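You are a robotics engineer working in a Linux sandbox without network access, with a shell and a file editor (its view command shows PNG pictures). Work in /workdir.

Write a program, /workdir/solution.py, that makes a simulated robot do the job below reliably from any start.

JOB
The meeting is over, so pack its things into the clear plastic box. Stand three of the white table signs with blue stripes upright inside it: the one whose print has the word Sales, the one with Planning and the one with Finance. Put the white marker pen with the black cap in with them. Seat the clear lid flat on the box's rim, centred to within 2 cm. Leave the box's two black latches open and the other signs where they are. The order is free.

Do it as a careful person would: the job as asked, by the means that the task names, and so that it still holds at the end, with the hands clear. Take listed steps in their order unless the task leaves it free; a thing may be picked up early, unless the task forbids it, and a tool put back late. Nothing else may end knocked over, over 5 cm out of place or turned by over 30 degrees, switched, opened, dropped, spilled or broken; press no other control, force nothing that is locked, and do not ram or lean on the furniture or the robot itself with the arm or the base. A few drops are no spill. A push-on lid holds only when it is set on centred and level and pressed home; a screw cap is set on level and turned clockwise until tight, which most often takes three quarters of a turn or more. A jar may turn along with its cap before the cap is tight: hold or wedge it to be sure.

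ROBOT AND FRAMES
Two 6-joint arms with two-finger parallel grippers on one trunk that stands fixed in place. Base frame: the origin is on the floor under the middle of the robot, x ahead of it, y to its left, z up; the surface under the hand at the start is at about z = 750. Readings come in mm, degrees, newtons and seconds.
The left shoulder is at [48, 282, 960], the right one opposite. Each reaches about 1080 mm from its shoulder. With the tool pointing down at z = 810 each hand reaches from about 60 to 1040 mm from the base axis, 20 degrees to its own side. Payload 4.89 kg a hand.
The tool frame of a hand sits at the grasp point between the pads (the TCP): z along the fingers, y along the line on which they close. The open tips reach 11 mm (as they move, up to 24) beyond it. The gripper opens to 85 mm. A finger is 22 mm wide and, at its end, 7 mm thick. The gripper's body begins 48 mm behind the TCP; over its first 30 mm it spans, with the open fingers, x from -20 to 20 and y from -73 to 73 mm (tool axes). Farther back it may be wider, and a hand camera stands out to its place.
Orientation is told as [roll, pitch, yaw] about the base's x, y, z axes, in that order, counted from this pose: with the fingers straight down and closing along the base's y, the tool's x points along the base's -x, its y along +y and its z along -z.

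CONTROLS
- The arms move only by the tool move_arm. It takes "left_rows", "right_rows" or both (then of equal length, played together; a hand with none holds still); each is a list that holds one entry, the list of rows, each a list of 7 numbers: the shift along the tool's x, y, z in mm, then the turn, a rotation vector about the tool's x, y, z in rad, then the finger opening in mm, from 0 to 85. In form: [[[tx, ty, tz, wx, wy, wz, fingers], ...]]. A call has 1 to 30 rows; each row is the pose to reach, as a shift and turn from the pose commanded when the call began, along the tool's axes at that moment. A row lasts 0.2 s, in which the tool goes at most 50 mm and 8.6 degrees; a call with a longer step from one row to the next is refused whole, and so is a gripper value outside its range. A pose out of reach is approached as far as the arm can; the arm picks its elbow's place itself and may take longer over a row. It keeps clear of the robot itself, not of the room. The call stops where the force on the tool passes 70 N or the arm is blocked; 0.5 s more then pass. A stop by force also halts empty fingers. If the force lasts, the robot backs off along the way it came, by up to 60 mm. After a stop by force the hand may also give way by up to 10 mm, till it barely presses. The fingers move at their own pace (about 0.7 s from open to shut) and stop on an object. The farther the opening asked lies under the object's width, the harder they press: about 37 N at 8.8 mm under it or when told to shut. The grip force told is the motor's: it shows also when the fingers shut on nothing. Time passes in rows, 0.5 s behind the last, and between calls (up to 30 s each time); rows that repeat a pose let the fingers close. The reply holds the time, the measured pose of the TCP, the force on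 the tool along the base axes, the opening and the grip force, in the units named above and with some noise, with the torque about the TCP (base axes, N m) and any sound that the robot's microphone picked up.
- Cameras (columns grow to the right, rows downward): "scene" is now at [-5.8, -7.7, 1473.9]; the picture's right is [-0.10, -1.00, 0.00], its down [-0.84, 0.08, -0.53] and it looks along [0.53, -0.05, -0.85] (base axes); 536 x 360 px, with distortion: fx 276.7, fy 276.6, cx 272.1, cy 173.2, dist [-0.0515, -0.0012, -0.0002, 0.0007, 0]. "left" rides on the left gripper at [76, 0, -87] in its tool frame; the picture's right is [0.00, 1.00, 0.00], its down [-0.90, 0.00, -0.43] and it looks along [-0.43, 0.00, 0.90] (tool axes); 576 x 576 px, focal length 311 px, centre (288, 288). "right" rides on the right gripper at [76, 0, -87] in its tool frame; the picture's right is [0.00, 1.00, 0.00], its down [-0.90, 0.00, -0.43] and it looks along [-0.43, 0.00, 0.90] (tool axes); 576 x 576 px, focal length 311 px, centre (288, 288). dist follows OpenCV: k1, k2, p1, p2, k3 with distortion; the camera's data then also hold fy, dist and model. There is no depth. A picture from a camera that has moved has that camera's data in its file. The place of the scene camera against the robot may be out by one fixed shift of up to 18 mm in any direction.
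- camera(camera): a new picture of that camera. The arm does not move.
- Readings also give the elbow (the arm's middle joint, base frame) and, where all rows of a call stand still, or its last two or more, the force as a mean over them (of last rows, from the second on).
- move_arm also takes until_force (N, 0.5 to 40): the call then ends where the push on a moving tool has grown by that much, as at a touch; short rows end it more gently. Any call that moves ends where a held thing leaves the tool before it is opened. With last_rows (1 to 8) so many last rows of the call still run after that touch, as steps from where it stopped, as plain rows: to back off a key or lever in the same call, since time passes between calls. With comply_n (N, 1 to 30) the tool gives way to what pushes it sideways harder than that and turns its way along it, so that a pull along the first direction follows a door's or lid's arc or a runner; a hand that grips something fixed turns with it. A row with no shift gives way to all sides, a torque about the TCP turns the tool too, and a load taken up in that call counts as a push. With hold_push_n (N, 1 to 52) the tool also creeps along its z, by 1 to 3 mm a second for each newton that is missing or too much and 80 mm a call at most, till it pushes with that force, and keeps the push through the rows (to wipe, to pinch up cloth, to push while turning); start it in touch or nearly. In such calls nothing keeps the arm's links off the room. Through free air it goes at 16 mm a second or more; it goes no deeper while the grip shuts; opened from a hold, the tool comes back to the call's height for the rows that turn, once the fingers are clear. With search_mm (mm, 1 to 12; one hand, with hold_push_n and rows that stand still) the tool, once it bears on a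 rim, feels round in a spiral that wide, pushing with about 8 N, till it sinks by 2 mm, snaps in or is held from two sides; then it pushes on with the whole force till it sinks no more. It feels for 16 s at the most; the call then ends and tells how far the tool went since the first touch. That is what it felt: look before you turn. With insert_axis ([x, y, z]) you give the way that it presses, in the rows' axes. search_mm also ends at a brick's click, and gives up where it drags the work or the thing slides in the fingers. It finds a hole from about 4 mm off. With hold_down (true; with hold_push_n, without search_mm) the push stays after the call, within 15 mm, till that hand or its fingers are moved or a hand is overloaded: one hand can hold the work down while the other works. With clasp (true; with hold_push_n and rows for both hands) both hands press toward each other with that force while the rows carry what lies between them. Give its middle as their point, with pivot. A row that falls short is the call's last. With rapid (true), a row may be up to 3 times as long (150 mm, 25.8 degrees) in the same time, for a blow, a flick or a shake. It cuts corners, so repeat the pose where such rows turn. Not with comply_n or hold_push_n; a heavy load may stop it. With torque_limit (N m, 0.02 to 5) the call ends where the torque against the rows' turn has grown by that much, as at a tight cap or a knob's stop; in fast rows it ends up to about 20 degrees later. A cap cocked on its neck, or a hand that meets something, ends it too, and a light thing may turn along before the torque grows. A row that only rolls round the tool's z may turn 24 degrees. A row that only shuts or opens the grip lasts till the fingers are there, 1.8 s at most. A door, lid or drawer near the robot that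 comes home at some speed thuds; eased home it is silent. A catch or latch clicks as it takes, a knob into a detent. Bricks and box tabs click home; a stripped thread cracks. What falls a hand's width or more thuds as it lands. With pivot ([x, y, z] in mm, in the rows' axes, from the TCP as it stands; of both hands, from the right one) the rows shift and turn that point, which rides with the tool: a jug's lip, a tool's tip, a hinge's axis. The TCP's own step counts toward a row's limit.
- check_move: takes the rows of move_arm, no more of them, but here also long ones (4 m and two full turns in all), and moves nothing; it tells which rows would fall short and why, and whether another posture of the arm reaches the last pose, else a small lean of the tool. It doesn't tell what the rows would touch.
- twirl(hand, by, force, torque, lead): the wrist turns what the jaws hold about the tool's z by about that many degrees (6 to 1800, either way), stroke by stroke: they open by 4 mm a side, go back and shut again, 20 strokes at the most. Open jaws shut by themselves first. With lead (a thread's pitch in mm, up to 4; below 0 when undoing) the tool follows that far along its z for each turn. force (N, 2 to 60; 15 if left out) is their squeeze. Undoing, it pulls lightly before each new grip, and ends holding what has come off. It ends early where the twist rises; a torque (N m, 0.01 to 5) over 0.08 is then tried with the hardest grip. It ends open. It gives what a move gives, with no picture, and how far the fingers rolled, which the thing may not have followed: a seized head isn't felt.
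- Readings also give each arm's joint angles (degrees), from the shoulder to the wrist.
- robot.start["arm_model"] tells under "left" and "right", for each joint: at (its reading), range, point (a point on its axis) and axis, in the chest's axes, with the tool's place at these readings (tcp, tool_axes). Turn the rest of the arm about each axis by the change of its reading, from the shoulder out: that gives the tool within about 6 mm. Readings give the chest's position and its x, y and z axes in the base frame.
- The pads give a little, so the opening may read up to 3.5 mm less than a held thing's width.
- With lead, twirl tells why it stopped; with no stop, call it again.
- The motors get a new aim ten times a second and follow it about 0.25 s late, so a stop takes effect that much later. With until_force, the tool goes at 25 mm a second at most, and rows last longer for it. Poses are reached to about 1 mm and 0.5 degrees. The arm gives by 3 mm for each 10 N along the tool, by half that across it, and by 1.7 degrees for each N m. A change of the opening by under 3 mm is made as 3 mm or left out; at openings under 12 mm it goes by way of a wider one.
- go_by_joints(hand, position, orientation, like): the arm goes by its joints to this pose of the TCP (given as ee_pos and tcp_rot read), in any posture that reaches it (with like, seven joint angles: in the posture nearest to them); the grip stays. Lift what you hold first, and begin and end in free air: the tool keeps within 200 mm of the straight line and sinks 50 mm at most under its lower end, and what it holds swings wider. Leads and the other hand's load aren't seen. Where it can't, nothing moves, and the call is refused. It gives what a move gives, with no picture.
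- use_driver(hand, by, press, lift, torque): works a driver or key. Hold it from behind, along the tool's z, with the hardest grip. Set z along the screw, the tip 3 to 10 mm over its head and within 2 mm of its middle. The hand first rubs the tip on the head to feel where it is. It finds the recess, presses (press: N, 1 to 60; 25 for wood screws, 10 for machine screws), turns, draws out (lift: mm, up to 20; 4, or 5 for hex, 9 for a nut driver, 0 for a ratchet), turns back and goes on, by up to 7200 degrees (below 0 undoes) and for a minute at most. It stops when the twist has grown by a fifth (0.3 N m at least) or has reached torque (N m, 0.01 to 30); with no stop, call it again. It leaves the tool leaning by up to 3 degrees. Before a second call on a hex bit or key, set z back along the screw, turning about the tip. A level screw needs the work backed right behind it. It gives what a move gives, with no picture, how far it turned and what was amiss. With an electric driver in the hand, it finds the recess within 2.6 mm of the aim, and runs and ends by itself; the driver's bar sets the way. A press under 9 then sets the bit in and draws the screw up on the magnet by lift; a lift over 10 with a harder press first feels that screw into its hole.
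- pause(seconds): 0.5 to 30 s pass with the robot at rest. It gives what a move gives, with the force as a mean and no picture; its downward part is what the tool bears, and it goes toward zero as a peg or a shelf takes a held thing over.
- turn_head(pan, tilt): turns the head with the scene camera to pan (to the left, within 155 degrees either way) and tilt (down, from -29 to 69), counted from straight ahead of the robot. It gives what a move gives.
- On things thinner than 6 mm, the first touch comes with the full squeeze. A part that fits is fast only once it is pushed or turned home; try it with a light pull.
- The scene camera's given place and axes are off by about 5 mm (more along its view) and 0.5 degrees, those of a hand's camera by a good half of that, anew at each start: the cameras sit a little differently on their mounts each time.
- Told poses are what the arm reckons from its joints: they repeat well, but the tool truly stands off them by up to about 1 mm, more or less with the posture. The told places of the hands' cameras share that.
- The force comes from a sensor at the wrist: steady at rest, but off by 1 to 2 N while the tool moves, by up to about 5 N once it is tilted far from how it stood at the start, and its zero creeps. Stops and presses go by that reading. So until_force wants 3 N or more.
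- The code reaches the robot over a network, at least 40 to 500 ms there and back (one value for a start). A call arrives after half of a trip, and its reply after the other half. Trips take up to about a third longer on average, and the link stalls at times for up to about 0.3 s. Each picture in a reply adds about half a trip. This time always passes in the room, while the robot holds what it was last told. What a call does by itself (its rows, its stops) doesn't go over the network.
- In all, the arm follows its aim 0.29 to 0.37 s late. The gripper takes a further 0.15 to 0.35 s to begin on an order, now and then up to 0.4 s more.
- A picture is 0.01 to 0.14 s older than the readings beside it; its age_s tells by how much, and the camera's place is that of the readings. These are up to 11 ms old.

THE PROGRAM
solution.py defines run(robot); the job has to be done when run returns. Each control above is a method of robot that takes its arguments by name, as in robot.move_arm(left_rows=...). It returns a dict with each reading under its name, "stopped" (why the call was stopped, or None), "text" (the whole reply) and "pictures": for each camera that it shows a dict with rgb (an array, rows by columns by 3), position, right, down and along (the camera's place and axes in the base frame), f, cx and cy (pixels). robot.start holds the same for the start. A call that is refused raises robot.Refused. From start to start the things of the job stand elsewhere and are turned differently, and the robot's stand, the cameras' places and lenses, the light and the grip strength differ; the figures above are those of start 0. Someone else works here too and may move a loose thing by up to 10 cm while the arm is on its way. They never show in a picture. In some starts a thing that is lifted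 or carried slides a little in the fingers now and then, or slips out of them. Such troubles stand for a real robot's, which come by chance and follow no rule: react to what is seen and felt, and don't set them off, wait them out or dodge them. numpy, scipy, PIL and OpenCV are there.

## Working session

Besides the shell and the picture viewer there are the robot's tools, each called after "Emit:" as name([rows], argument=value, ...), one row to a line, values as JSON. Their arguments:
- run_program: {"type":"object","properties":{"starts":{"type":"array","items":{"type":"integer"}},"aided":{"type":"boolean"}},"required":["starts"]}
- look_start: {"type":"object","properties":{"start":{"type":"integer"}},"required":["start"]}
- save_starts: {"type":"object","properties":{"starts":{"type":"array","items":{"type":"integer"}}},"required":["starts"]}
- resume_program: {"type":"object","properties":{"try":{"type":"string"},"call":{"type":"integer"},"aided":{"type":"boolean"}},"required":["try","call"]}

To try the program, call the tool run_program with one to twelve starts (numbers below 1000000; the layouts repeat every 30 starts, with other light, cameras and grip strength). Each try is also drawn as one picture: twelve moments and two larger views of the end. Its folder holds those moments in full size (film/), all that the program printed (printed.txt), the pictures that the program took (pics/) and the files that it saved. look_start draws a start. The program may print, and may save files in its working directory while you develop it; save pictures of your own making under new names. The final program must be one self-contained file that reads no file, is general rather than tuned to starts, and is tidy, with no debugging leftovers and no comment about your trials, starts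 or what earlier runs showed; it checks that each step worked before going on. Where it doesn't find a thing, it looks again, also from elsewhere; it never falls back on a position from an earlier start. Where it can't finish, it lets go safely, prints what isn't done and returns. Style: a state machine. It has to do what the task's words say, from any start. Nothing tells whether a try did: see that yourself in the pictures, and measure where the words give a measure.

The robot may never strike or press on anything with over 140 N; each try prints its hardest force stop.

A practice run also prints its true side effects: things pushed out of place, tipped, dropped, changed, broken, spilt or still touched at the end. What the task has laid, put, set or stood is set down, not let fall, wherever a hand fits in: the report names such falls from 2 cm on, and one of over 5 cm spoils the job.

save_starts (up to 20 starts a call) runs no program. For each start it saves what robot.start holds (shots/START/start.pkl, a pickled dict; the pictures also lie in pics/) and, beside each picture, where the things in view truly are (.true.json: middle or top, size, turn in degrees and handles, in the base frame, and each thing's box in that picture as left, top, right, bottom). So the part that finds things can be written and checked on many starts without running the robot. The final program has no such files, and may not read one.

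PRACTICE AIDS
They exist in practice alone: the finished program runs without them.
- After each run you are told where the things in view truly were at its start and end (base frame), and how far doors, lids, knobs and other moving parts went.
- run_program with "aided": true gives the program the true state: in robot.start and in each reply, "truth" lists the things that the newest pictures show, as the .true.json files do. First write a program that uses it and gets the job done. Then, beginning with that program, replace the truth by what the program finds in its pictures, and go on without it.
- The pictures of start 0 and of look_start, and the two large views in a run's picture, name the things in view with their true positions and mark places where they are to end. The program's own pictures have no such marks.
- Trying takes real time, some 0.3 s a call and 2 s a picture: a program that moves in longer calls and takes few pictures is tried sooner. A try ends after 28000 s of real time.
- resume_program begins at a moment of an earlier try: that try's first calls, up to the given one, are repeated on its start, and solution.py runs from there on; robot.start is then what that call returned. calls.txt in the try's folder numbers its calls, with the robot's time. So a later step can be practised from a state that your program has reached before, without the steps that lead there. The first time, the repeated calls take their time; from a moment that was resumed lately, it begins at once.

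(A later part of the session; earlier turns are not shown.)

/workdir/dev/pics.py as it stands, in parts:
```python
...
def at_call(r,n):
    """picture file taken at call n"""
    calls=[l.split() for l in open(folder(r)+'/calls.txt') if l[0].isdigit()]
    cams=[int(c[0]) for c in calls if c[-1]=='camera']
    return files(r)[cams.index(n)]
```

Emit:
run_program(starts=[0,1,4,5,6,7,9,12], aided=true)

```text
start 0: the program ran to its end; ended at 1026 s after 455 calls; force stops 0; side effects: sign tipped; sign on the floor; sign was dropped, not set down; picture: runs/036_start0/film.png
truly, at the start (base frame, mm): table sign middle [823.0, -175.0, 804.0], turned 85.0 degrees; storage box top [665.0, 264.0, 754.0], turned -93.0 degrees; table sign middle [562.0, -517.0, 804.0], turned 40.0 degrees; table sign middle [386.0, 32.0, 804.0], turned 167.0 degrees; marker pen middle [558.0, 530.0, 759.0], turned -90.0 degrees; clear box lid middle [530.0, -210.0, 758.0], turned 8.0 degrees; rim of the clear storage box top [665.0, 264.0, 881.0], turned -93.0 degrees; clear storage box middle [665.0, 264.0, 822.0], turned -93.0 degrees; right latch of the clear box middle [653.0, 56.0, 860.0], turned to 158.0 degrees (shut 0.0, open 158.0); left latch of the clear box middle [677.0, 472.0, 860.0], turned to 158.0 degrees (shut 0.0, open 158.0)
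truly, at the end (base frame, mm): table sign middle [604.0, 303.0, 808.0], turned -93.0 degrees; storage box top [665.0, 264.0, 754.0], turned -93.0 degrees; table sign middle [664.0, 298.0, 808.0], turned -93.0 degrees; table sign middle [179.0, 198.0, 43.0], turned -82.0 degrees; marker pen middle [668.0, 151.0, 764.0], turned 87.0 degrees; clear box lid middle [530.0, -210.0, 758.0], turned 8.0 degrees; rim of the clear storage box top [665.0, 264.0, 881.0], turned -93.0 degrees; left latch of the clear box middle [677.0, 472.0, 860.0], turned to 158.0 degrees (shut 0.0, open 158.0)
truly, parts that move: right latch of the clear box turns from 0 (shut) to 158 (open) degrees: 158 at the start, 158 to 158 on the way, 158 at the end; left latch of the clear box turns from 0 (shut) to 158 (open) degrees: 158 at the start, 158 to 158 on the way, 158 at the end; earbud case lid turns from 0 (shut) to 100 (open) degrees: -0 at the start, -0 to -0 on the way, -0 at the end; canister flap turns from 0 (shut) to 130 (open) degrees: -0 at the start, -0 to -0 on the way, -0 at the end; right cable flap turns from 0 (shut) to 100 (open) degrees: -0 at the start, -0 to -0 on the way, -0 at the end; right pedestal top drawer slides from 0 (shut) to 360 (open) mm: 0 at the start, 0 to 0 on the way, 0 at the end; drawer key turns from 0 (shut) to 90 (open) degrees: 90 at the start, 90 to 90 on the way, 90 at the end
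Setback: the pen slipped out of the fingers
Setback: the Sales slipped out of the fingers
Setback: the Finance slipped out of the fingers
Not done: the Finance sign is not standing in the box; the lid is not seated on the box.

start 1: the program ran to its end; ended at 1356 s after 662 calls; force stops 0; side effects: sign is still touched; sign was dropped, not set down; table sign was let fall 13 cm into its place; picture: runs/036_start1/film.png
truly, at the start (base frame, mm): table sign middle [799.0, -302.0, 804.0], turned -78.0 degrees; storage box top [607.0, 217.0, 754.0], turned 78.0 degrees; table sign middle [446.0, -672.0, 804.0], turned 142.0 degrees; table sign middle [303.0, 143.0, 804.0], turned 118.0 degrees; marker pen middle [508.0, 480.0, 759.0], turned -90.0 degrees; clear box lid middle [522.0, -382.0, 758.0], turned 8.0 degrees; rim of the clear storage box top [607.0, 217.0, 881.0], turned 78.0 degrees; clear storage box middle [607.0, 217.0, 822.0], turned 78.0 degrees; left latch of the clear box middle [565.0, 13.0, 860.0], turned to 158.0 degrees (shut 0.0, open 158.0); right latch of the clear box middle [649.0, 421.0, 860.0], turned to 158.0 degrees (shut 0.0, open 158.0); power bank middle [846.0, -441.0, 917.0], turned -133.0 degrees; earbud case lid middle [795.0, -512.0, 937.0], turned to -0.0 degrees (shut 0.0, open 100.0); black marker pen cap middle [561.0, 480.0, 760.0], turned -90.0 degrees; earbud case middle [795.0, -512.0, 916.0], turned -70.0 degrees
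truly, at the end (base frame, mm): table sign middle [657.0, 254.0, 808.0], turned -111.0 degrees; storage box top [607.0, 217.0, 754.0], turned 78.0 degrees; table sign middle [450.0, -82.0, 809.0], turned 150.0 degrees; table sign middle [570.0, 222.0, 808.0], turned 84.0 degrees; marker pen middle [597.0, 92.0, 764.0], turned 89.0 degrees; clear box lid middle [524.0, -395.0, 758.0], turned 5.0 degrees; rim of the clear storage box top [607.0, 217.0, 881.0], turned 78.0 degrees; left latch of the clear box middle [565.0, 13.0, 860.0], turned to 158.0 degrees (shut 0.0, open 158.0); black marker pen cap middle [650.0, 91.0, 764.0], turned 89.0 degrees; clear storage box middle [607.0, 217.0, 822.0], turned 78.0 degrees; right latch of the clear box middle [649.0, 421.0, 860.0], turned to 158.0 degrees (shut 0.0, open 158.0); right cable flap middle [858.0, -52.0, 752.0], turned to -0.0 degrees (shut 0.0, open 100.0); table sign middle [650.0, 650.0, 804.0], turned -76.0 degrees
truly, parts that move: left latch of the clear box turns from 0 (shut) to 158 (open) degrees: 158 at the start, 158 to 158 on the way, 158 at the end; right latch of the clear box turns from 0 (shut) to 158 (open) degrees: 158 at the start, 158 to 158 on the way, 158 at the end; earbud case lid turns from 0 (shut) to 100 (open) degrees: -0 at the start, -0 to -0 on the way, -0 at the end; canister flap turns from 0 (shut) to 130 (open) degrees: -0 at the start, -0 to -0 on the way, -0 at the end; right cable flap turns from 0 (shut) to 100 (open) degrees: -0 at the start, -0 to -0 on the way, -0 at the end; right pedestal top drawer slides from 0 (shut) to 360 (open) mm: 0 at the start, 0 to 0 on the way, 0 at the end
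Setback: the pen slipped out of the fingers
Setback: the Sales slipped out of the fingers
Setback: the Planning slipped out of the fingers
Setback: the Planning slipped out of the fingers
Setback: the Finance slipped out of the fingers
Setback: the Planning slipped out of the fingers
Setback: the right arm did not reach its pose
Setback: the right arm did not reach its pose
Setback: the right arm did not reach its pose
Setback: the right arm did not reach its pose
Setback: the right arm did not reach its pose
Setback: the right arm did not reach its pose
Setback: the right arm did not reach its pose
Setback: the right arm did not reach its pose
Setback: the right arm did not reach its pose
Setback: the right arm did not reach its pose
Setback: the right arm did not reach its pose
Setback: the right arm did not reach its pose
Setback: the right arm did not reach its pose
Setback: the right arm did not reach its pose
Setback: the right arm did not reach its pose
Setback: the right arm did not reach its pose
Setback: the right arm did not reach its pose
Setback: the right arm did not reach its pose
Setback: the right arm did not reach its pose
Setback: the right arm did not reach its pose
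Setback: the right arm did not reach its pose
Setback: the right arm did not reach its pose
Setback: the right arm did not reach its pose
Setback: the right arm did not reach its pose
Setback: the right arm did not reach its pose
The hand could not be parked: the right arm did not reach its pose
Not done: the Sales sign is not standing in the box; the Planning sign is not standing in the box; the Finance sign is not standing in the box; the lid is not seated on the box.

start 4: the program ran to its end; ended at 1178 s after 463 calls; force stops 0; side effects: none; picture: runs/036_start4/film.png
truly, at the start (base frame, mm): table sign middle [689.0, -299.0, 804.0], turned -97.0 degrees; storage box top [537.0, 161.0, 754.0], turned 109.0 degrees; table sign middle [482.0, -612.0, 804.0], turned -136.0 degrees; table sign middle [261.0, 202.0, 804.0], turned 77.0 degrees; marker pen middle [458.0, 430.0, 759.0], turned -90.0 degrees; clear box lid middle [402.0, -275.0, 758.0], turned 8.0 degrees; rim of the clear storage box top [537.0, 161.0, 881.0], turned 109.0 degrees; left latch of the clear box middle [604.0, -36.0, 860.0], turned to 158.0 degrees (shut 0.0, open 158.0); right latch of the clear box middle [470.0, 358.0, 860.0], turned to 158.0 degrees (shut 0.0, open 158.0); clear storage box middle [537.0, 161.0, 822.0], turned 109.0 degrees
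truly, at the end (base frame, mm): table sign middle [540.0, 144.0, 808.0], turned -101.0 degrees; storage box top [559.0, 178.0, 754.0], turned 114.0 degrees; table sign middle [638.0, 176.0, 810.0], turned -65.0 degrees; table sign middle [390.0, 452.0, 804.0], turned 30.0 degrees; marker pen middle [504.0, 274.0, 764.0], turned 114.0 degrees; clear box lid middle [402.0, -275.0, 758.0], turned 8.0 degrees; rim of the clear storage box top [559.0, 178.0, 881.0], turned 114.0 degrees; right latch of the clear box middle [473.0, 367.0, 860.0], turned to 158.0 degrees (shut 0.0, open 158.0); earbud case lid middle [746.0, -561.0, 937.0], turned to -0.0 degrees (shut 0.0, open 100.0); table sign middle [600.0, 600.0, 804.0], turned -76.0 degrees; earbud case middle [746.0, -561.0, 916.0], turned -70.0 degrees
truly, parts that move: left latch of the clear box turns from 0 (shut) to 158 (open) degrees: 158 at the start, 158 to 158 on the way, 158 at the end; right latch of the clear box turns from 0 (shut) to 158 (open) degrees: 158 at the start, 158 to 158 on the way, 158 at the end; earbud case lid turns from 0 (shut) to 100 (open) degrees: -0 at the start, -0 to -0 on the way, -0 at the end; canister flap turns from 0 (shut) to 130 (open) degrees: -0 at the start, -0 to -0 on the way, -0 at the end; right cable flap turns from 0 (shut) to 100 (open) degrees: -0 at the start, -0 to -0 on the way, -0 at the end; right pedestal top drawer slides from 0 (shut) to 360 (open) mm: 0 at the start, 0 to 0 on the way, 0 at the end
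Setback: the pen slipped out of the fingers
Setback: the Sales slipped out of the fingers
Setback: the Planning slipped out of the fingers
Not done: the Finance sign is not standing in the box; the lid is not seated on the box.

start 5: the program ran to its end; ended at 878 s after 389 calls; force stops 0; side effects: none; picture: runs/036_start5/film.png
truly, at the start (base frame, mm): table sign middle [689.0, -400.0, 804.0], turned -88.0 degrees; storage box top [519.0, 171.0, 754.0], turned -89.0 degrees; table sign middle [522.0, -560.0, 804.0], turned 161.0 degrees; table sign middle [260.0, 169.0, 804.0], turned -71.0 degrees; marker pen middle [458.0, 480.0, 759.0], turned -90.0 degrees; clear box lid middle [415.0, -245.0, 758.0], turned 8.0 degrees; rim of the clear storage box top [519.0, 171.0, 881.0], turned -89.0 degrees; clear storage box middle [519.0, 171.0, 822.0], turned -89.0 degrees; right latch of the clear box middle [521.0, -37.0, 860.0], turned to 158.0 degrees (shut 0.0, open 158.0); left latch of the clear box middle [517.0, 379.0, 860.0], turned to 158.0 degrees (shut 0.0, open 158.0)
truly, at the end (base frame, mm): table sign middle [580.0, 209.0, 808.0], turned 90.0 degrees; storage box top [515.0, 174.0, 754.0], turned -90.0 degrees; table sign middle [516.0, 209.0, 808.0], turned -90.0 degrees; table sign middle [452.0, 209.0, 808.0], turned -90.0 degrees; marker pen middle [505.0, 64.0, 764.0], turned -90.0 degrees; clear box lid middle [516.0, 175.0, 889.0], turned -90.0 degrees; rim of the clear storage box top [515.0, 174.0, 881.0], turned -90.0 degrees; left latch of the clear box middle [516.0, 382.0, 860.0], turned to 158.0 degrees (shut 0.0, open 158.0); earbud case lid middle [745.0, -512.0, 937.0], turned to -0.0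 degrees (shut 0.0, open 100.0); table sign middle [600.0, 650.0, 804.0], turned -76.0 degrees; earbud case middle [745.0, -512.0, 916.0], turned -70.0 degrees
truly, parts that move: right latch of the clear box turns from 0 (shut) to 158 (open) degrees: 158 at the start, 158 to 158 on the way, 158 at the end; left latch of the clear box turns from 0 (shut) to 158 (open) degrees: 158 at the start, 158 to 158 on the way, 158 at the end; earbud case lid turns from 0 (shut) to 100 (open) degrees: -0 at the start, -0 to -0 on the way, -0 at the end; canister flap turns from 0 (shut) to 130 (open) degrees: -0 at the start, -0 to -0 on the way, -0 at the end; right cable flap turns from 0 (shut) to 100 (open) degrees: -0 at the start, -0 to -0 on the way, -0 at the end; right pedestal top drawer slides from 0 (shut) to 360 (open) mm: 0 at the start, 0 to 0 on the way, 0 at the end
Setback: the Sales slipped out of the fingers
Setback: the Planning slipped out of the fingers
Setback: the Finance slipped out of the fingers
All is packed and the lid is seated.

start 6: the program ran to its end; ended at 817 s after 376 calls; force stops 0; side effects: none; picture: runs/036_start6/film.png
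truly, at the start (base frame, mm): table sign middle [776.0, -338.0, 804.0], turned -108.0 degrees; storage box top [628.0, 130.0, 754.0], turned -96.0 degrees; table sign middle [330.0, -632.0, 804.0], turned 142.0 degrees; table sign middle [335.0, 204.0, 804.0], turned 170.0 degrees; marker pen middle [508.0, 430.0, 759.0], turned -90.0 degrees; clear box lid middle [480.0, -310.0, 758.0], turned 8.0 degrees; rim of the clear storage box top [628.0, 130.0, 881.0], turned -96.0 degrees; right latch of the clear box middle [606.0, -77.0, 860.0], turned to 158.0 degrees (shut 0.0, open 158.0); clear storage box middle [628.0, 130.0, 822.0], turned -96.0 degrees; power bank middle [846.0, -491.0, 917.0], turned -133.0 degrees; earbud case lid middle [795.0, -562.0, 937.0], turned to -0.0 degrees (shut 0.0, open 100.0); left latch of the clear box middle [651.0, 337.0, 860.0], turned to 158.0 degrees (shut 0.0, open 158.0)
truly, at the end (base frame, mm): table sign middle [559.0, 173.0, 808.0], turned 83.0 degrees; storage box top [619.0, 130.0, 754.0], turned -96.0 degrees; table sign middle [685.0, 145.0, 808.0], turned 83.0 degrees; table sign middle [625.0, 165.0, 808.0], turned 83.0 degrees; marker pen middle [599.0, 8.0, 764.0], turned 84.0 degrees; clear box lid middle [620.0, 130.0, 889.0], turned 84.0 degrees; rim of the clear storage box top [619.0, 130.0, 881.0], turned -96.0 degrees; left latch of the clear box middle [642.0, 337.0, 860.0], turned to 158.0 degrees (shut 0.0, open 158.0); table sign middle [650.0, 600.0, 804.0], turned -76.0 degrees; earbud case lid middle [795.0, -562.0, 937.0], turned to -0.0 degrees (shut 0.0, open 100.0)
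truly, parts that move: right latch of the clear box turns from 0 (shut) to 158 (open) degrees: 158 at the start, 158 to 158 on the way, 158 at the end; earbud case lid turns from 0 (shut) to 100 (open) degrees: -0 at the start, -0 to -0 on the way, -0 at the end; left latch of the clear box turns from 0 (shut) to 158 (open) degrees: 158 at the start, 158 to 158 on the way, 158 at the end; canister flap turns from 0 (shut) to 130 (open) degrees: -0 at the start, -0 to -0 on the way, -0 at the end; right cable flap turns from 0 (shut) to 100 (open) degrees: -0 at the start, -0 to -0 on the way, -0 at the end; right pedestal top drawer slides from 0 (shut) to 360 (open) mm: 0 at the start, 0 to 0 on the way, 0 at the end; drawer key turns from 0 (shut) to 90 (open) degrees: 90 at the start, 90 to 90 on the way, 90 at the end; right pedestal middle drawer slides from 0 (shut) to 360 (open) mm: 0 at the start, 0 to 0 on the way, 0 at the end
Setback: the pen slipped out of the fingers
Setback: the Sales slipped out of the fingers
Setback: the Planning slipped out of the fingers
All is packed and the lid is seated.

start 7: the program ran to its end; ended at 1106 s after 496 calls; force stops 0; side effects: none; picture: runs/036_start7/film.png
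truly, at the start (base frame, mm): table sign middle [818.0, -140.0, 804.0], turned 96.0 degrees; storage box top [619.0, 121.0, 754.0], turned -89.0 degrees; table sign middle [605.0, -711.0, 804.0], turned 67.0 degrees; table sign middle [401.0, 1.0, 804.0], turned -107.0 degrees; marker pen middle [558.0, 430.0, 759.0], turned -90.0 degrees; clear box lid middle [480.0, -295.0, 758.0], turned 8.0 degrees; rim of the clear storage box top [619.0, 121.0, 881.0], turned -89.0 degrees; right latch of the clear box middle [621.0, -87.0, 860.0], turned to 158.0 degrees (shut 0.0, open 158.0); clear storage box middle [619.0, 121.0, 822.0], turned -89.0 degrees; left latch of the clear box middle [617.0, 329.0, 860.0], turned to 158.0 degrees (shut 0.0, open 158.0)
truly, at the end (base frame, mm): table sign middle [621.0, 89.0, 808.0], turned 90.0 degrees; storage box top [619.0, 122.0, 754.0], turned -90.0 degrees; table sign middle [683.0, 92.0, 808.0], turned 91.0 degrees; table sign middle [555.0, 157.0, 808.0], turned -90.0 degrees; marker pen middle [488.0, 758.0, 760.0], turned 90.0 degrees; clear box lid middle [481.0, -295.0, 758.0], turned 8.0 degrees; rim of the clear storage box top [619.0, 122.0, 881.0], turned -90.0 degrees; left latch of the clear box middle [618.0, 330.0, 860.0], turned to 158.0 degrees (shut 0.0, open 158.0)
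truly, parts that move: right latch of the clear box turns from 0 (shut) to 158 (open) degrees: 158 at the start, 158 to 158 on the way, 158 at the end; left latch of the clear box turns from 0 (shut) to 158 (open) degrees: 158 at the start, 158 to 158 on the way, 158 at the end; earbud case lid turns from 0 (shut) to 100 (open) degrees: -0 at the start, -0 to -0 on the way, -0 at the end; right cable flap turns from 0 (shut) to 100 (open) degrees: -0 at the start, -0 to -0 on the way, -0 at the end; canister flap turns from 0 (shut) to 130 (open) degrees: -0 at the start, -0 to -0 on the way, -0 at the end; drawer key turns from 0 (shut) to 90 (open) degrees: 90 at the start, 90 to 90 on the way, 90 at the end; right pedestal top drawer slides from 0 (shut) to 360 (open) mm: 0 at the start, 0 to 0 on the way, 0 at the end; right pedestal middle drawer slides from 0 (shut) to 360 (open) mm: 0 at the start, 0 to 0 on the way, 0 at the end
Setback: the pen slipped out of the fingers
Setback: the Sales slipped out of the fingers
Setback: the Planning slipped out of the fingers
Setback: the Finance slipped out of the fingers
Not done: the pen is not in the box; the lid is not seated on the box.

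start 9: the program ran to its end; ended at 793 s after 349 calls; force stops 0; side effects: sign tipped; sign was dropped, not set down; table sign was let fall 21 cm into its place; picture: runs/036_start9/film.png
truly, at the start (base frame, mm): table sign middle [761.0, -330.0, 804.0], turned -67.0 degrees; storage box top [608.0, 160.0, 754.0], turned 107.0 degrees; table sign middle [497.0, -627.0, 804.0], turned 130.0 degrees; table sign middle [279.0, -11.0, 804.0], turned -99.0 degrees; marker pen middle [508.0, 430.0, 759.0], turned -90.0 degrees; clear box lid middle [418.0, -314.0, 758.0], turned 8.0 degrees; rim of the clear storage box top [608.0, 160.0, 881.0], turned 107.0 degrees; clear storage box middle [608.0, 160.0, 822.0], turned 107.0 degrees; right latch of the clear box middle [546.0, 358.0, 860.0], turned to 158.0 degrees (shut 0.0, open 158.0); left latch of the clear box middle [670.0, -39.0, 860.0], turned to 158.0 degrees (shut 0.0, open 158.0)
truly, at the end (base frame, mm): table sign middle [618.0, 128.0, 808.0], turned -73.0 degrees; storage box top [608.0, 160.0, 754.0], turned 107.0 degrees; table sign middle [559.0, 107.0, 808.0], turned 108.0 degrees; table sign middle [397.0, 57.0, 764.0], turned -70.0 degrees; marker pen middle [567.0, 262.0, 764.0], turned -72.0 degrees; clear box lid middle [418.0, -314.0, 758.0], turned 8.0 degrees; rim of the clear storage box top [608.0, 160.0, 881.0], turned 107.0 degrees; right latch of the clear box middle [546.0, 358.0, 860.0], turned to 158.0 degrees (shut 0.0, open 158.0); table sign middle [650.0, 600.0, 804.0], turned -76.0 degrees
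truly, parts that move: right latch of the clear box turns from 0 (shut) to 158 (open) degrees: 158 at the start, 158 to 158 on the way, 158 at the end; left latch of the clear box turns from 0 (shut) to 158 (open) degrees: 158 at the start, 158 to 158 on the way, 158 at the end; earbud case lid turns from 0 (shut) to 100 (open) degrees: -0 at the start, -0 to -0 on the way, -0 at the end; canister flap turns from 0 (shut) to 130 (open) degrees: -0 at the start, -0 to -0 on the way, -0 at the end; right cable flap turns from 0 (shut) to 100 (open) degrees: -0 at the start, -0 to -0 on the way, -0 at the end; drawer key turns from 0 (shut) to 90 (open) degrees: 90 at the start, 90 to 90 on the way, 90 at the end; right pedestal top drawer slides from 0 (shut) to 360 (open) mm: 0 at the start, 0 to 0 on the way, 0 at the end
Setback: the pen slipped out of the fingers
Setback: the pen slipped out of the fingers
Setback: the Sales slipped out of the fingers
Setback: the fingers did not close on the Sales
Setback: the Finance slipped out of the fingers
Not done: the Finance sign is not standing in the box; the lid is not seated on the box.

start 12: the program ran to its end; ended at 910 s after 422 calls; force stops 0; side effects: sign tipped; sign on the floor; sign was dropped, not set down; picture: runs/036_start12/film.png
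truly, at the start (base frame, mm): table sign middle [837.0, -146.0, 804.0], turned 102.0 degrees; storage box top [619.0, 121.0, 754.0], turned -89.0 degrees; table sign middle [692.0, -636.0, 804.0], turned 60.0 degrees; table sign middle [375.0, 53.0, 804.0], turned -113.0 degrees; marker pen middle [558.0, 430.0, 759.0], turned -90.0 degrees; clear box lid middle [467.0, -337.0, 758.0], turned 8.0 degrees; rim of the clear storage box top [619.0, 121.0, 881.0], turned -89.0 degrees; left latch of the clear box middle [617.0, 329.0, 860.0], turned to 158.0 degrees (shut 0.0, open 158.0); clear storage box middle [619.0, 121.0, 822.0], turned -89.0 degrees; right latch of the clear box middle [621.0, -87.0, 860.0], turned to 158.0 degrees (shut 0.0, open 158.0); earbud case lid middle [845.0, -562.0, 937.0], turned to -0.0 degrees (shut 0.0, open 100.0)
truly, at the end (base frame, mm): table sign middle [555.0, 155.0, 808.0], turned 91.0 degrees; storage box top [619.0, 121.0, 754.0], turned -89.0 degrees; table sign middle [619.0, 157.0, 808.0], turned 90.0 degrees; table sign middle [249.0, -218.0, 35.0], turned 171.0 degrees; marker pen middle [611.0, 10.0, 764.0], turned -89.0 degrees; clear box lid middle [467.0, -337.0, 758.0], turned 8.0 degrees; rim of the clear storage box top [619.0, 121.0, 881.0], turned -89.0 degrees; left latch of the clear box middle [617.0, 329.0, 860.0], turned to 158.0 degrees (shut 0.0, open 158.0)
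truly, parts that move: left latch of the clear box turns from 0 (shut) to 158 (open) degrees: 158 at the start, 158 to 158 on the way, 158 at the end; right latch of the clear box turns from 0 (shut) to 158 (open) degrees: 158 at the start, 158 to 158 on the way, 158 at the end; earbud case lid turns from 0 (shut) to 100 (open) degrees: -0 at the start, -0 to -0 on the way, -0 at the end; right cable flap turns from 0 (shut) to 100 (open) degrees: -0 at the start, -0 to -0 on the way, -0 at the end; canister flap turns from 0 (shut) to 130 (open) degrees: -0 at the start, -0 to -0 on the way, -0 at the end; right pedestal top drawer slides from 0 (shut) to 360 (open) mm: 0 at the start, 0 to 0 on the way, 0 at the end
Setback: the Planning slipped out of the fingers
Setback: the Finance slipped out of the fingers
Not done: the Finance sign is not standing in the box; the lid is not seated on the box.
```

```bash
cd /workdir; ./py dev/odd.py '036_start1' | sed 's/stopped in row//; s/the held thing left the tool.*/LEFT/' | cut -c1-175 | awk '/SHORT|did not reach/{n++; if(n>6) next} {print}' | head -70
```

```text
== 036_start1
#68 move_arm [516.7, 418.9, 962.4] w 30.4 F [-1.1, 0.0, -0.3]  {'heard': 'thud'}
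DROP pen d 27 [517.0, 419.0, 962.0]
PRINT Setback: the pen slipped out of the fingers
#71-84 t163 SEARCH pen (491 450 750 h-7 l0.0) doubt=1 lost=0 done=0 err [1.2, -0.4, -0.5] yaw+0.7 truetilt 90
#134 move_arm [684.6, -15.9, 1036.5] w 16.0 F [0.3, -0.3, -0.1]  {'heard': 'thud'}
DROP Sales d 52 [685.0, -16.0, 1036.0]
PRINT Setback: the Sales slipped out of the fingers
#137-153 t299 SEARCH Sales (654 -48 750 h19 l0.0) doubt=1 lost=0 done=0 err [0.7, -1.0, -0.5] yaw+0.6 truetilt 0
DROP Planning d -1 [578.0, 56.0, 1027.0]
PRINT Setback: the Planning slipped out of the fingers
#183-197 t405 SEARCH Planning (624 -237 788 h120 l101.7) doubt=1 lost=0 done=0 err [0.7, 0.9, -0.5] yaw+0.2 truetilt 104
#208-211 t437 INSPECT Planning (624 -237 788 h120 l101.7) doubt=0 lost=0 done=0 err [0.7, 1.0, -0.5] yaw+0.3 truetilt 104
sight #220 Sales NO str 0.27 share 0.52 moved 0.0 leg 0.26 [0.66 0.62 0.57]
#240-245 t510 INSPECT Planning (624 -237 788 h121 l101.7) doubt=0 lost=0 done=0 err [0.5, 1.4, -0.5] yaw+0.5 truetilt 104
#245-245 t510 PLAN Planning ('right', [617.0, -243.0, 823.0, -12.0, -3.0, 121.0], 'foot', 'DESK', '(589 -97 750 h-150 l0.0)', 2) ->APPROACH
#253 move_arm [616.6, -243.1, 908.0] w 0.0 F [0.3, -0.4, -0.8]  6 (right hand): LEFT
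PRINT Setback: the Planning slipped out of the fingers
#255-267 t554 SEARCH Planning (628 -236 788 h120 l102.0) doubt=1 lost=0 done=0 err [-0.6, -0.2, -2.0] yaw-0.3 truetilt 104
#278-281 t593 INSPECT Planning (628 -236 788 h120 l102.0) doubt=0 lost=0 done=0 err [-0.5, -0.3, -2.0] yaw-0.3 truetilt 104
#281-281 t593 PLAN Planning ('right', [621.0, -243.0, 822.0, -12.0, -4.0, 120.0], 'foot', 'DESK', '(589 -97 750 h-150 l0.0)', 2) ->APPROACH
sight #302 Planning ok str 0.67 share 1.00 moved 9.9 leg 0.68 [0.75 0.95 0.68] (593 -100 750 h-153 l0.0)
DROP Finance d -54 [536.0, 256.0, 1028.0]
PRINT Setback: the Finance slipped out of the fingers
#319-331 t710 SEARCH Finance (655 254 755 h-111 l0.9) doubt=1 lost=0 done=0 err [-0.8, -0.1, 0.3] yaw+0.2 truetilt 0
sight #337 Sales NO str -0.01 share 1.00 moved 0.0 leg 0.71 [0.53 0.48 0.4 ]
sight #340 Sales ok str 0.43 share 1.00 moved 59.2 leg 0.40 [0.7  0.71 0.83] (569 223 754 h84 l0.0)
sight #343 Finance NO str 0.56 share 1.00 moved 0.0 leg 0.72 [0.94 0.72 0.66]
sight #346 Finance NO str 0.34 share 1.00 moved 0.0 leg 0.43 [0.86 0.69 0.65]
#340-346 t746 INSPECT Finance (655 254 755 h-111 l0.9) doubt=1 lost=1 done=0 err [-0.8, -0.1, 0.3] yaw+0.2 truetilt 0
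#346-358 t762 SEARCH Finance (656 254 864 h69 l179.1) doubt=1 lost=0 done=0 err [-0.7, -0.5, 2.2] yaw+0.2 truetilt 0
#358-361 t789 INSPECT Finance (656 254 864 h69 l179.1) doubt=0 lost=0 done=0 err [-0.8, -0.5, 2.2] yaw+0.1 truetilt 0
#361-361 t789 PLAN Finance None
#364-364 t796 PLAN Planning ('right', [593.0, -100.0, 842.0, 0.0, -0.0, 27.0], '', 'DESK', '(589 -97 750 h-180 l0.0)', 2) ->APPROACH
sight #369 Planning NO str 0.30 share 0.84 moved 0.0 leg 0.34 [0.71 0.77 0.67]
#373 move_arm [589.8, -100.3, 992.0] w 0.0 F [-0.2, -1.1, -0.8]  10 (right hand): LEFT
PRINT Setback: the Planning slipped out of the fingers
#375-389 t853 SEARCH Planning (605 -126 771 h27 l90.5) doubt=1 lost=0 done=0 err [0.5, 0.7, -1.7] yaw-0.2 truetilt 94
sight #397 lid ok str 0.80 share 0.94 moved 21.4  (525 -395 750 h5 l0.0)
sight #402 Sales NO str 0.58 share 1.00 moved 0.0 leg 0.71 [0.68 0.69 0.93]
sight #405 Sales NO str 0.35 share 1.00 moved 0.0 leg 0.42 [0.7  0.7  0.91]
#397-405 t890 INSPECT Sales (569 223 754 h84 l0.0) doubt=1 lost=1 done=0 err [-1.5, 0.9, -0.5] yaw-0.4 truetilt 0
#405-417 t906 SEARCH Sales (570 222 863 h83 l179.2) doubt=1 lost=0 done=0 err [-0.6, -0.4, 1.4] yaw-0.6 truetilt 0
sight #420 Sales NO str 0.49 share 1.00 moved 0.0 leg 0.72 [0.63 0.66 0.61]
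sight #423 Sales NO str 0.45 share 1.00 moved 0.0 leg 0.57 [0.57 0.61 0.53]
#417-423 t930 INSPECT Sales (570 222 863 h83 l179.2) doubt=1 lost=1 done=0 err [-0.6, -0.4, 1.4] yaw-0.6 truetilt 0
#423-435 t946 SEARCH Sales (569 222 755 h-97 l0.7) doubt=1 lost=0 done=0 err [-0.7, 0.2, 0.0] yaw-0.5 truetilt 0
sight #438 Sales NO str 0.68 share 1.00 moved 0.0 leg 0.67 [0.69 0.68 0.96]
sight #441 Sales NO str 0.46 share 1.00 moved 0.0 leg 0.40 [0.71 0.68 0.9 ]
#435-441 t980 INSPECT Sales (569 222 755 h-97 l0.7) doubt=1 lost=1 done=0 err [-0.7, 0.2, 0.0] yaw-0.5 truetilt 0
#441-453 t997 SEARCH Sales (570 222 863 h84 l179.5) doubt=1 lost=0 done=0 err [-0.8, 0.0, 1.5] yaw-0.5 truetilt 0
sight #456 Sales NO str 0.48 share 1.00 moved 0.0 leg 0.71 [0.63 0.66 0.64]
sight #459 Sales NO str 0.44 share 1.00 moved 0.0 leg 0.53 [0.46 0.49 0.44]
#453-459 t1037 INSPECT Sales (570 222 863 h84 l179.5) doubt=1 lost=1 done=0 err [-0.8, 0.0, 1.5] yaw-0.5 truetilt 0
#459-488 t1080 SURVEY box(607 218 78 ) lid(525 -395 5 ) pen(606 103 754 h-11 ) screen(839 23 90 ) Planning(605 -126 771 h27 l90.5) Finance(656 254 864 h69 l179.1) other sign(6
#488-522 t1131 SURVEY box(607 218 78 ) lid(525 -395 5 ) pen(606 103 754 h-11 ) screen(839 23 90 ) Planning(605 -126 771 h27 l90.5) Finance(656 254 864 h69 l179.1) other sign(6
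#522-556 t1186 SURVEY box(607 218 78 ) lid(525 -395 5 ) pen(606 103 754 h-11 ) screen(839 23 90 ) Planning(605 -126 771 h27 l90.5) Finance(656 254 864 h69 l179.1) other sign(6
#556-590 t1238 SURVEY box(607 218 78 ) lid(525 -395 5 ) pen(606 103 754 h-11 ) screen(839 23 90 ) Planning(605 -126 771 h27 l90.5) Finance(656 254 864 h69 l179.1) other sign(6
#590-593 t1245 INSPECT Planning (605 -125 771 h27 l90.5) doubt=0 lost=0 done=0 err [0.5, 0.9, -1.7] yaw-0.2 truetilt 94
#593-593 t1245 PLAN Planning ('right', [606.0, -127.0, 806.0, 0.0, -0.0, 27.0], 'foot', 'DESK', '(439 -98 750 h150 l0.0)', 2) ->APPROACH
#608 move_arm [425.0, -123.3, 779.3] w 12.0 F [2.3, -2.4, 4.1]  {'right hand out of reach, approached as far as the arm can': "row 3 (row 3: the arm would meet the robot's bod
SHORT [ 414. -142.  790.  -64.    0.  150.] [ 425. -123.  779.  -64.    0.  150.] [-5.8, 63.3, 0.0, 149.5, 252.8, 35.1, -134.5] time_s: 1293.0 left_ee_pos: [399.6, 560.8, 1149
PRINT Setback: the right arm did not reach its pose
#610 move_arm [424.9, -123.4, 780.0] w 12.0 F [1.9, -3.1, 3.0]  {'right hand out of reach, approached as far as the arm can': "row 1 (row 1: the arm would meet the robot's bod
SHORT [ 425. -122.  963.  -64.    0.  150.] [ 425. -123.  780.  -64.    0.  150.] [-5.8, 63.2, 0.0, 149.6, 252.8, 35.0, -134.5] time_s: 1295.5 left_ee_pos: [399.6, 560.8, 1149
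PRINT Setback: the right arm did not reach its pose
#612 move_arm [424.9, -123.4, 780.0] w 12.0 F [2.1, -3.2, 2.9]  {'right hand out of reach, approached as far as the arm can': "row 1 (row 1: the arm would meet the robot's bod
SHORT [ 425. -123.  810.  -64.    0.  150.] [ 425. -123.  780.  -64.    0.  150.] [-5.8, 63.2, 0.0, 149.6, 252.8, 35.0, -134.5] time_s: 1298.0 left_ee_pos: [399.6, 560.8, 1149
PRINT Setback: the right arm did not reach its pose
#614 move_arm [424.9, -123.4, 780.0] w 12.0 F [2.2, -3.1, 2.9]  {'right hand out of reach, approached as far as the arm can': "row 1 (row 1: the arm would meet the robot's bod
```

```bash
cd /workdir && for s in 4 7 9; do ./py dev/odd.py "036_start$s" | grep -v "CHECK\|SURVEY\|sight" | sed 's/stopped in row//; s/the held thing left the tool.*/LEFT/' | cut -c1-150 | head -40; done
```

```text
== 036_start4
#67 move_arm [495.6, 335.8, 966.1] w 30.4 F [0.4, 1.0, 0.3]  {'heard': 'thud'}
DROP pen d 6 [496.0, 336.0, 966.0]
PRINT Setback: the pen slipped out of the fingers
#70-82 t170 SEARCH pen (460 402 750 h3 l0.0) doubt=1 lost=0 done=0 err [1.4, -0.2, -0.5] yaw-1.3 truetilt 90
DROP Sales d -40 [576.0, 49.0, 1028.0]
PRINT Setback: the Sales slipped out of the fingers
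#134-148 t303 SEARCH Sales (601 -10 894 h100 l0.7) doubt=1 lost=0 done=0 err [0.3, 1.0, -1.0] yaw-0.1 truetilt 0
DROP Planning d -41 [594.0, 60.0, 1027.0]
PRINT Setback: the Planning slipped out of the fingers
#196-212 t452 SEARCH Planning (604 39 822 h41 l74.7) doubt=1 lost=0 done=0 err [-0.3, 0.9, -0.8] yaw-0.6 truetilt 74
#223-226 t487 INSPECT Planning (604 39 822 h41 l74.7) doubt=0 lost=0 done=0 err [-0.4, 1.0, -0.8] yaw-0.6 truetilt 74
#254-257 t557 INSPECT Planning (645 177 754 h114 l0.0) doubt=0 lost=0 done=1 err [6.6, 1.0, -2.5] yaw-0.7 truetilt 6
#260-260 t562 PLAN Finance ('left', [261.0, 202.0, 842.0, 0.0, -0.0, 77.0], '', 'DESK', '(391 452 750 h-150 l0.0)', 2) ->APPROACH
#277-277 t617 PLAN Finance ('left', [391.0, 452.0, 842.0, 0.0, -0.0, 30.0], '', 'DESK', '(391 452 750 h-150 l0.0)', 2) ->APPROACH
#294-294 t668 PLAN Finance ('left', [390.0, 452.0, 842.0, 0.0, -0.0, 30.0], '', 'DESK', '(391 452 750 h-150 l0.0)', 2) ->APPROACH
#311-311 t719 PLAN Finance ('left', [391.0, 452.0, 842.0, 0.0, -0.0, 30.0], '', 'DESK', '(391 452 750 h-150 l0.0)', 2) ->APPROACH
#328-328 t772 PLAN Finance ('left', [391.0, 452.0, 842.0, 0.0, -0.0, 30.0], '', 'DESK', '(391 452 750 h-150 l0.0)', 2) ->APPROACH
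#345-345 t824 PLAN Finance ('left', [391.0, 452.0, 842.0, 0.0, -0.0, 30.0], '', 'DESK', '(391 452 750 h-150 l0.0)', 2) ->APPROACH
#362-362 t875 PLAN Finance ('left', [391.0, 452.0, 842.0, 0.0, -0.0, 30.0], '', 'DESK', '(391 452 750 h-150 l0.0)', 2) ->APPROACH
#379-379 t926 PLAN Finance ('left', [391.0, 452.0, 842.0, 0.0, -0.0, 30.0], '', 'DESK', '(391 452 750 h-150 l0.0)', 2) ->APPROACH
#396-396 t978 PLAN Finance ('left', [391.0, 452.0, 842.0, 0.0, -0.0, 29.0], '', 'DESK', '(391 452 750 h-150 l0.0)', 2) ->APPROACH
#413-413 t1029 PLAN Finance ('left', [391.0, 451.0, 842.0, 0.0, -0.0, 30.0], '', 'DESK', '(391 452 750 h-150 l0.0)', 2) ->APPROACH
#430-430 t1078 PLAN Finance ('left', [391.0, 452.0, 842.0, 0.0, -0.0, 30.0], '', 'DESK', '(391 452 750 h-150 l0.0)', 2) ->APPROACH
#447-447 t1128 PLAN Finance ('left', [391.0, 451.0, 842.0, 0.0, -0.0, 30.0], '', 'DESK', '(391 452 750 h-150 l0.0)', 2) ->APPROACH
PRINT Not done: the Finance sign is not standing in the box; the lid is not seated on the box.
== 036_start7
#70 move_arm [587.0, 276.3, 959.7] w 30.4 F [-0.3, 1.0, 0.0]  {'heard': 'thud, thud'}
DROP pen d -6 [587.0, 276.0, 960.0]
PRINT Setback: the pen slipped out of the fingers
#73-85 t188 SEARCH pen (587 274 935 h0 l6.7) doubt=1 lost=1 done=0 err [90.2, -483.3, 184.1] yaw+0.1 truetilt 90
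#85-102 t230 SEARCH pen (587 274 935 h0 l6.7) doubt=1 lost=1 done=0 err [90.2, -483.3, 184.1] yaw+0.1 truetilt 90
#102-120 t271 SEARCH pen (587 274 935 h0 l6.7) doubt=1 lost=1 done=0 err [90.2, -483.3, 184.1] yaw+0.1 truetilt 90
#274 move_arm [763.8, -77.5, 1037.2] w 16.1 F [0.2, -0.2, -0.3]  {'heard': 'thud'}
DROP Sales d 45 [764.0, -78.0, 1037.0]
PRINT Setback: the Sales slipped out of the fingers
#277-292 t595 SEARCH Sales (810 -130 750 h96 l0.0) doubt=1 lost=0 done=0 err [-0.1, -0.1, -0.5] yaw-0.1 truetilt 0
#316 move_arm [615.9, -85.1, 1026.9] w 16.1 F [0.4, -0.5, -0.3]  {'heard': 'thud'}
DROP Planning d 45 [616.0, -85.0, 1027.0]
PRINT Setback: the Planning slipped out of the fingers
#319-335 t699 SEARCH Planning (391 -203 791 h84 l104.5) doubt=1 lost=0 done=0 err [2.5, 1.2, 0.6] yaw+0.2 truetilt 103
#348-351 t744 INSPECT Planning (389 -203 791 h83 l104.5) doubt=0 lost=0 done=0 err [0.7, 1.0, 0.6] yaw-0.7 truetilt 103
#354-357 t753 INSPECT Planning (388 -204 791 h84 l104.5) doubt=0 lost=0 done=0 err [-0.2, 0.7, 0.6] yaw-0.2 truetilt 103
#357-357 t753 PLAN Planning ('right', [399.0, -207.0, 825.0, -15.0, 4.0, -96.0], 'foot', 'DESK', '(539 -626 750 h150 l0.0)', 2) ->APPROACH
#390 move_arm [447.9, -7.5, 1027.3] w 16.1 F [0.1, 0.8, -0.8]  {'heard': 'thud'}
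DROP Finance d 64 [448.0, -8.0, 1027.0]
PRINT Setback: the Finance slipped out of the fingers
#393-407 t877 SEARCH Finance (413 -26 750 h77 l0.0) doubt=1 lost=0 done=0 err [-0.2, 0.7, -0.5] yaw+0.3 truetilt 0
PRINT Not done: the pen is not in the box; the lid is not seated on the box.
== 036_start9
#65 move_arm [517.7, 434.7, 952.5] w 0.0 F [-0.5, -0.7, -0.4]  11 (left hand): LEFT
PRINT Setback: the pen slipped out of the fingers
#67-79 t166 SEARCH pen (508 417 750 h3 l0.0) doubt=1 lost=0 done=0 err [0.2, 0.8, -0.5] yaw+1.3 truetilt 90
DROP pen d -8 [541.0, 367.0, 962.0]
PRINT Setback: the pen slipped out of the fingers
#98-110 t228 SEARCH pen (533 326 935 h-94 l10.3) doubt=1 lost=1 done=0 err [-12.2, -150.7, 184.7] yaw-76.9 truetilt 90
#110-126 t260 SEARCH pen (558 482 750 h-19 l0.0) doubt=1 lost=0 done=0 err [1.3, -0.9, -0.5] yaw-2.0 truetilt 90
DROP Sales d 14 [647.0, 29.0, 1024.0]
PRINT Setback: the Sales slipped out of the fingers
#170-184 t385 SEARCH Sales (791 -173 877 h-142 l109.6) doubt=1 lost=0 done=0 err [0.7, -2.5, -1.2] yaw+0.1 truetilt 71
#192-195 t421 INSPECT Sales (771 -73 842 h-143 l71.5) doubt=0 lost=0 done=0 err [0.5, -1.8, -1.0] yaw-0.6 truetilt 71
PRINT Setback: the fingers did not close on the Sales
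#215-221 t482 INSPECT Sales (783 -75 842 h-159 l71.5) doubt=0 lost=0 done=0 err [-0.5, -2.7, -6.0] yaw-24.2 truetilt 67
#225-231 t502 INSPECT Sales (783 -75 842 h-159 l71.5) doubt=0 lost=1 done=0 err [-0.5, -2.7, -6.0] yaw-24.2 truetilt 67
#231-246 t533 SEARCH Sales (785 -75 843 h-136 l67.4) doubt=1 lost=0 done=0 err [1.6, -1.6, -1.1] yaw-1.1 truetilt 67
#246-249 t552 INSPECT Sales (784 -75 843 h-136 l67.4) doubt=0 lost=0 done=0 err [1.5, -1.4, -1.1] yaw-0.9 truetilt 67
#285 move_arm [542.3, 100.3, 1026.9] w 16.0 F [0.2, -0.4, -0.2]  {'heard': 'thud'}
DROP Finance d -34 [542.0, 100.0, 1027.0]
PRINT Setback: the Finance slipped out of the fingers
#288-304 t679 SEARCH Finance (446 73 774 h-71 l103.0) doubt=1 lost=0 done=0 err [-0.4, -1.5, -1.7] yaw-0.7 truetilt 103
#313-316 t713 INSPECT Finance (446 73 774 h-71 l103.0) doubt=0 lost=0 done=0 err [-0.5, -1.5, -1.7] yaw-0.7 truetilt 103
#316-316 t713 PLAN Finance None
#341-344 t781 INSPECT Finance (448 74 774 h-70 l103.0) doubt=0 lost=0 done=0 err [1.8, -0.6, -1.7] yaw-0.0 truetilt 103
#344-344 t781 PLAN Finance None
#344-347 t785 INSPECT Finance (448 74 774 h-70 l103.0) doubt=0 lost=0 done=0 err [1.7, -0.6, -1.7] yaw-0.1 truetilt 103
#347-347 t785 PLAN Finance None
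PRINT Not done: the Finance sign is not standing in the box; the lid is not seated on the box.
```

```bash
cd /workdir && grep -A3 "^#593-593" runs/036_start1/log.txt | cut -c1-200; grep -A14 "^#593-593" runs/036_start1/log.txt | grep "move_arm" | cut -c1-520 | head -4; grep -n "SURVEY" runs/036_start7/log.txt | cut -c1-120; cat dev/mont.py; python - <<'EOF'
import glob,cv2,numpy as np,sys
sys.path.insert(0,'/workdir/dev')
from pics import at_call
r='036_start7'
calls=[l.split() for l in open('/workdir/runs/%s/calls.txt'%r) if l[0].isdigit()]
cams=[int(c[0]) for c in calls if c[-1]=='camera' and 120<int(c[0])<140]
ims=[cv2.imread(at_call(r,n)) for n in cams[:3]]
r='036_start9'
calls=[l.split() for l in open('/workdir/runs/%s/calls.txt'%r) if l[0].isdigit()]
cams=[int(c[0]) for c in calls if c[-1]=='camera' and 288<int(c[0])<=316]
ims+=[cv2.imread(at_call(r,n)) for n in (cams[0],cams[2],cams[-1])]
cv2.imwrite('/tmp/m.png',np.vstack([np.hstack(ims[:3]),np.hstack(ims[3:])]))
EOF
```

```text
#593-593 t1245 cpu3.0 PLAN Planning ('right', [606.0, -127.0, 806.0, 0.0, -0.0, 27.0], 'foot', 'DESK', '(439 -98 750 h150 l0.0)', 2) ->APPROACH
    sight #596 Planning ok str 0.55 share 0.93 moved 1.3 leg 1.16 [0.64 0.65 0.64] 
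#593-598 t1262 cpu0.3 APPROACH  ->TAKE
#598-600 t1267 cpu0.0 TAKE  ->CARRY
      #606 move_arm [425.1, -122.1, 778.9] w 4.4 F [1.9, -2.4, 3.0] stopped in row 8 (right hand): the force on the tool changed by as muc 
      #608 move_arm [425.0, -123.3, 779.3] w 12.0 F [2.3, -2.4, 4.1]  {'right hand out of reach, approached as far as the arm can': "row 3 (row 3: the arm would meet the robot's body; short by 5.0 mm and 0.0 degrees)"}
      #610 move_arm [424.9, -123.4, 780.0] w 12.0 F [1.9, -3.1, 3.0]  {'right hand out of reach, approached as far as the arm can': "row 1 (row 1: the arm would meet the robot's body; short by 4.0 mm and 0.0 degrees)"}
      #612 move_arm [424.9, -123.4, 780.0] w 12.0 F [2.1, -3.2, 2.9]  {'right hand out of reach, approached as far as the arm can': "row 1 (row 1: the arm would meet the robot's body; short by 5.0 mm and 0.0 degrees)"}
1:#0-2 t7 cpu0.0 START  ->SURVEY
2:#2-34 t59 cpu31.7 SURVEY box(619 121 750 h91 l0.0) lid(480 -296 750 h8 l0.0) pen(567 430 750 h-0 l0.0) screen(889 -26 
29:#120-150 t328 cpu1.9 SURVEY box(619 122 750 h91 l0.0) lid(480 -296 750 h8 l0.0) screen(889 -26 750 h90 l0.0) Sales(81
30:#150-184 t386 cpu2.1 SURVEY box(619 122 750 h91 l0.0) lid(480 -296 750 h8 l0.0) screen(889 -26 750 h90 l0.0) Sales(81
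31:#184-218 t448 cpu2.3 SURVEY box(619 122 750 h91 l0.0) lid(480 -296 750 h8 l0.0) screen(889 -26 750 h90 l0.0) Sales(81
32:#218-252 t506 cpu1.8 SURVEY box(619 122 750 h91 l0.0) lid(480 -296 750 h8 l0.0) screen(889 -26 750 h90 l0.0) Sales(81
import cv2,numpy as np,sys,glob
out=sys.argv[1]; cols=int(sys.argv[2]); sc=float(sys.argv[3]); fs=sys.argv[4:]
ims=[]
for f in fs:
    i=cv2.imread(f); i=cv2.resize(i,None,fx=sc,fy=sc,interpolation=cv2.INTER_AREA if sc<1 else cv2.INTER_CUBIC)
    cv2.putText(i,f.split('/')[-1][:-4],(4,16),0,.5,(0,255,255),1); ims.append(i)
H=max(i.shape[0] for i in ims);W=max(i.shape[1] for i in ims)
ims=[cv2.copyMakeBorder(i,0,H-i.shape[0],0,W-i.shape[1],0) for i in ims]
while len(ims)%cols: ims.append(np.zeros_like(ims[0]))
cv2.imwrite(out,np.vstack([np.hstack(ims[k:k+cols]) for k in range(0,len(ims),cols)]))
```

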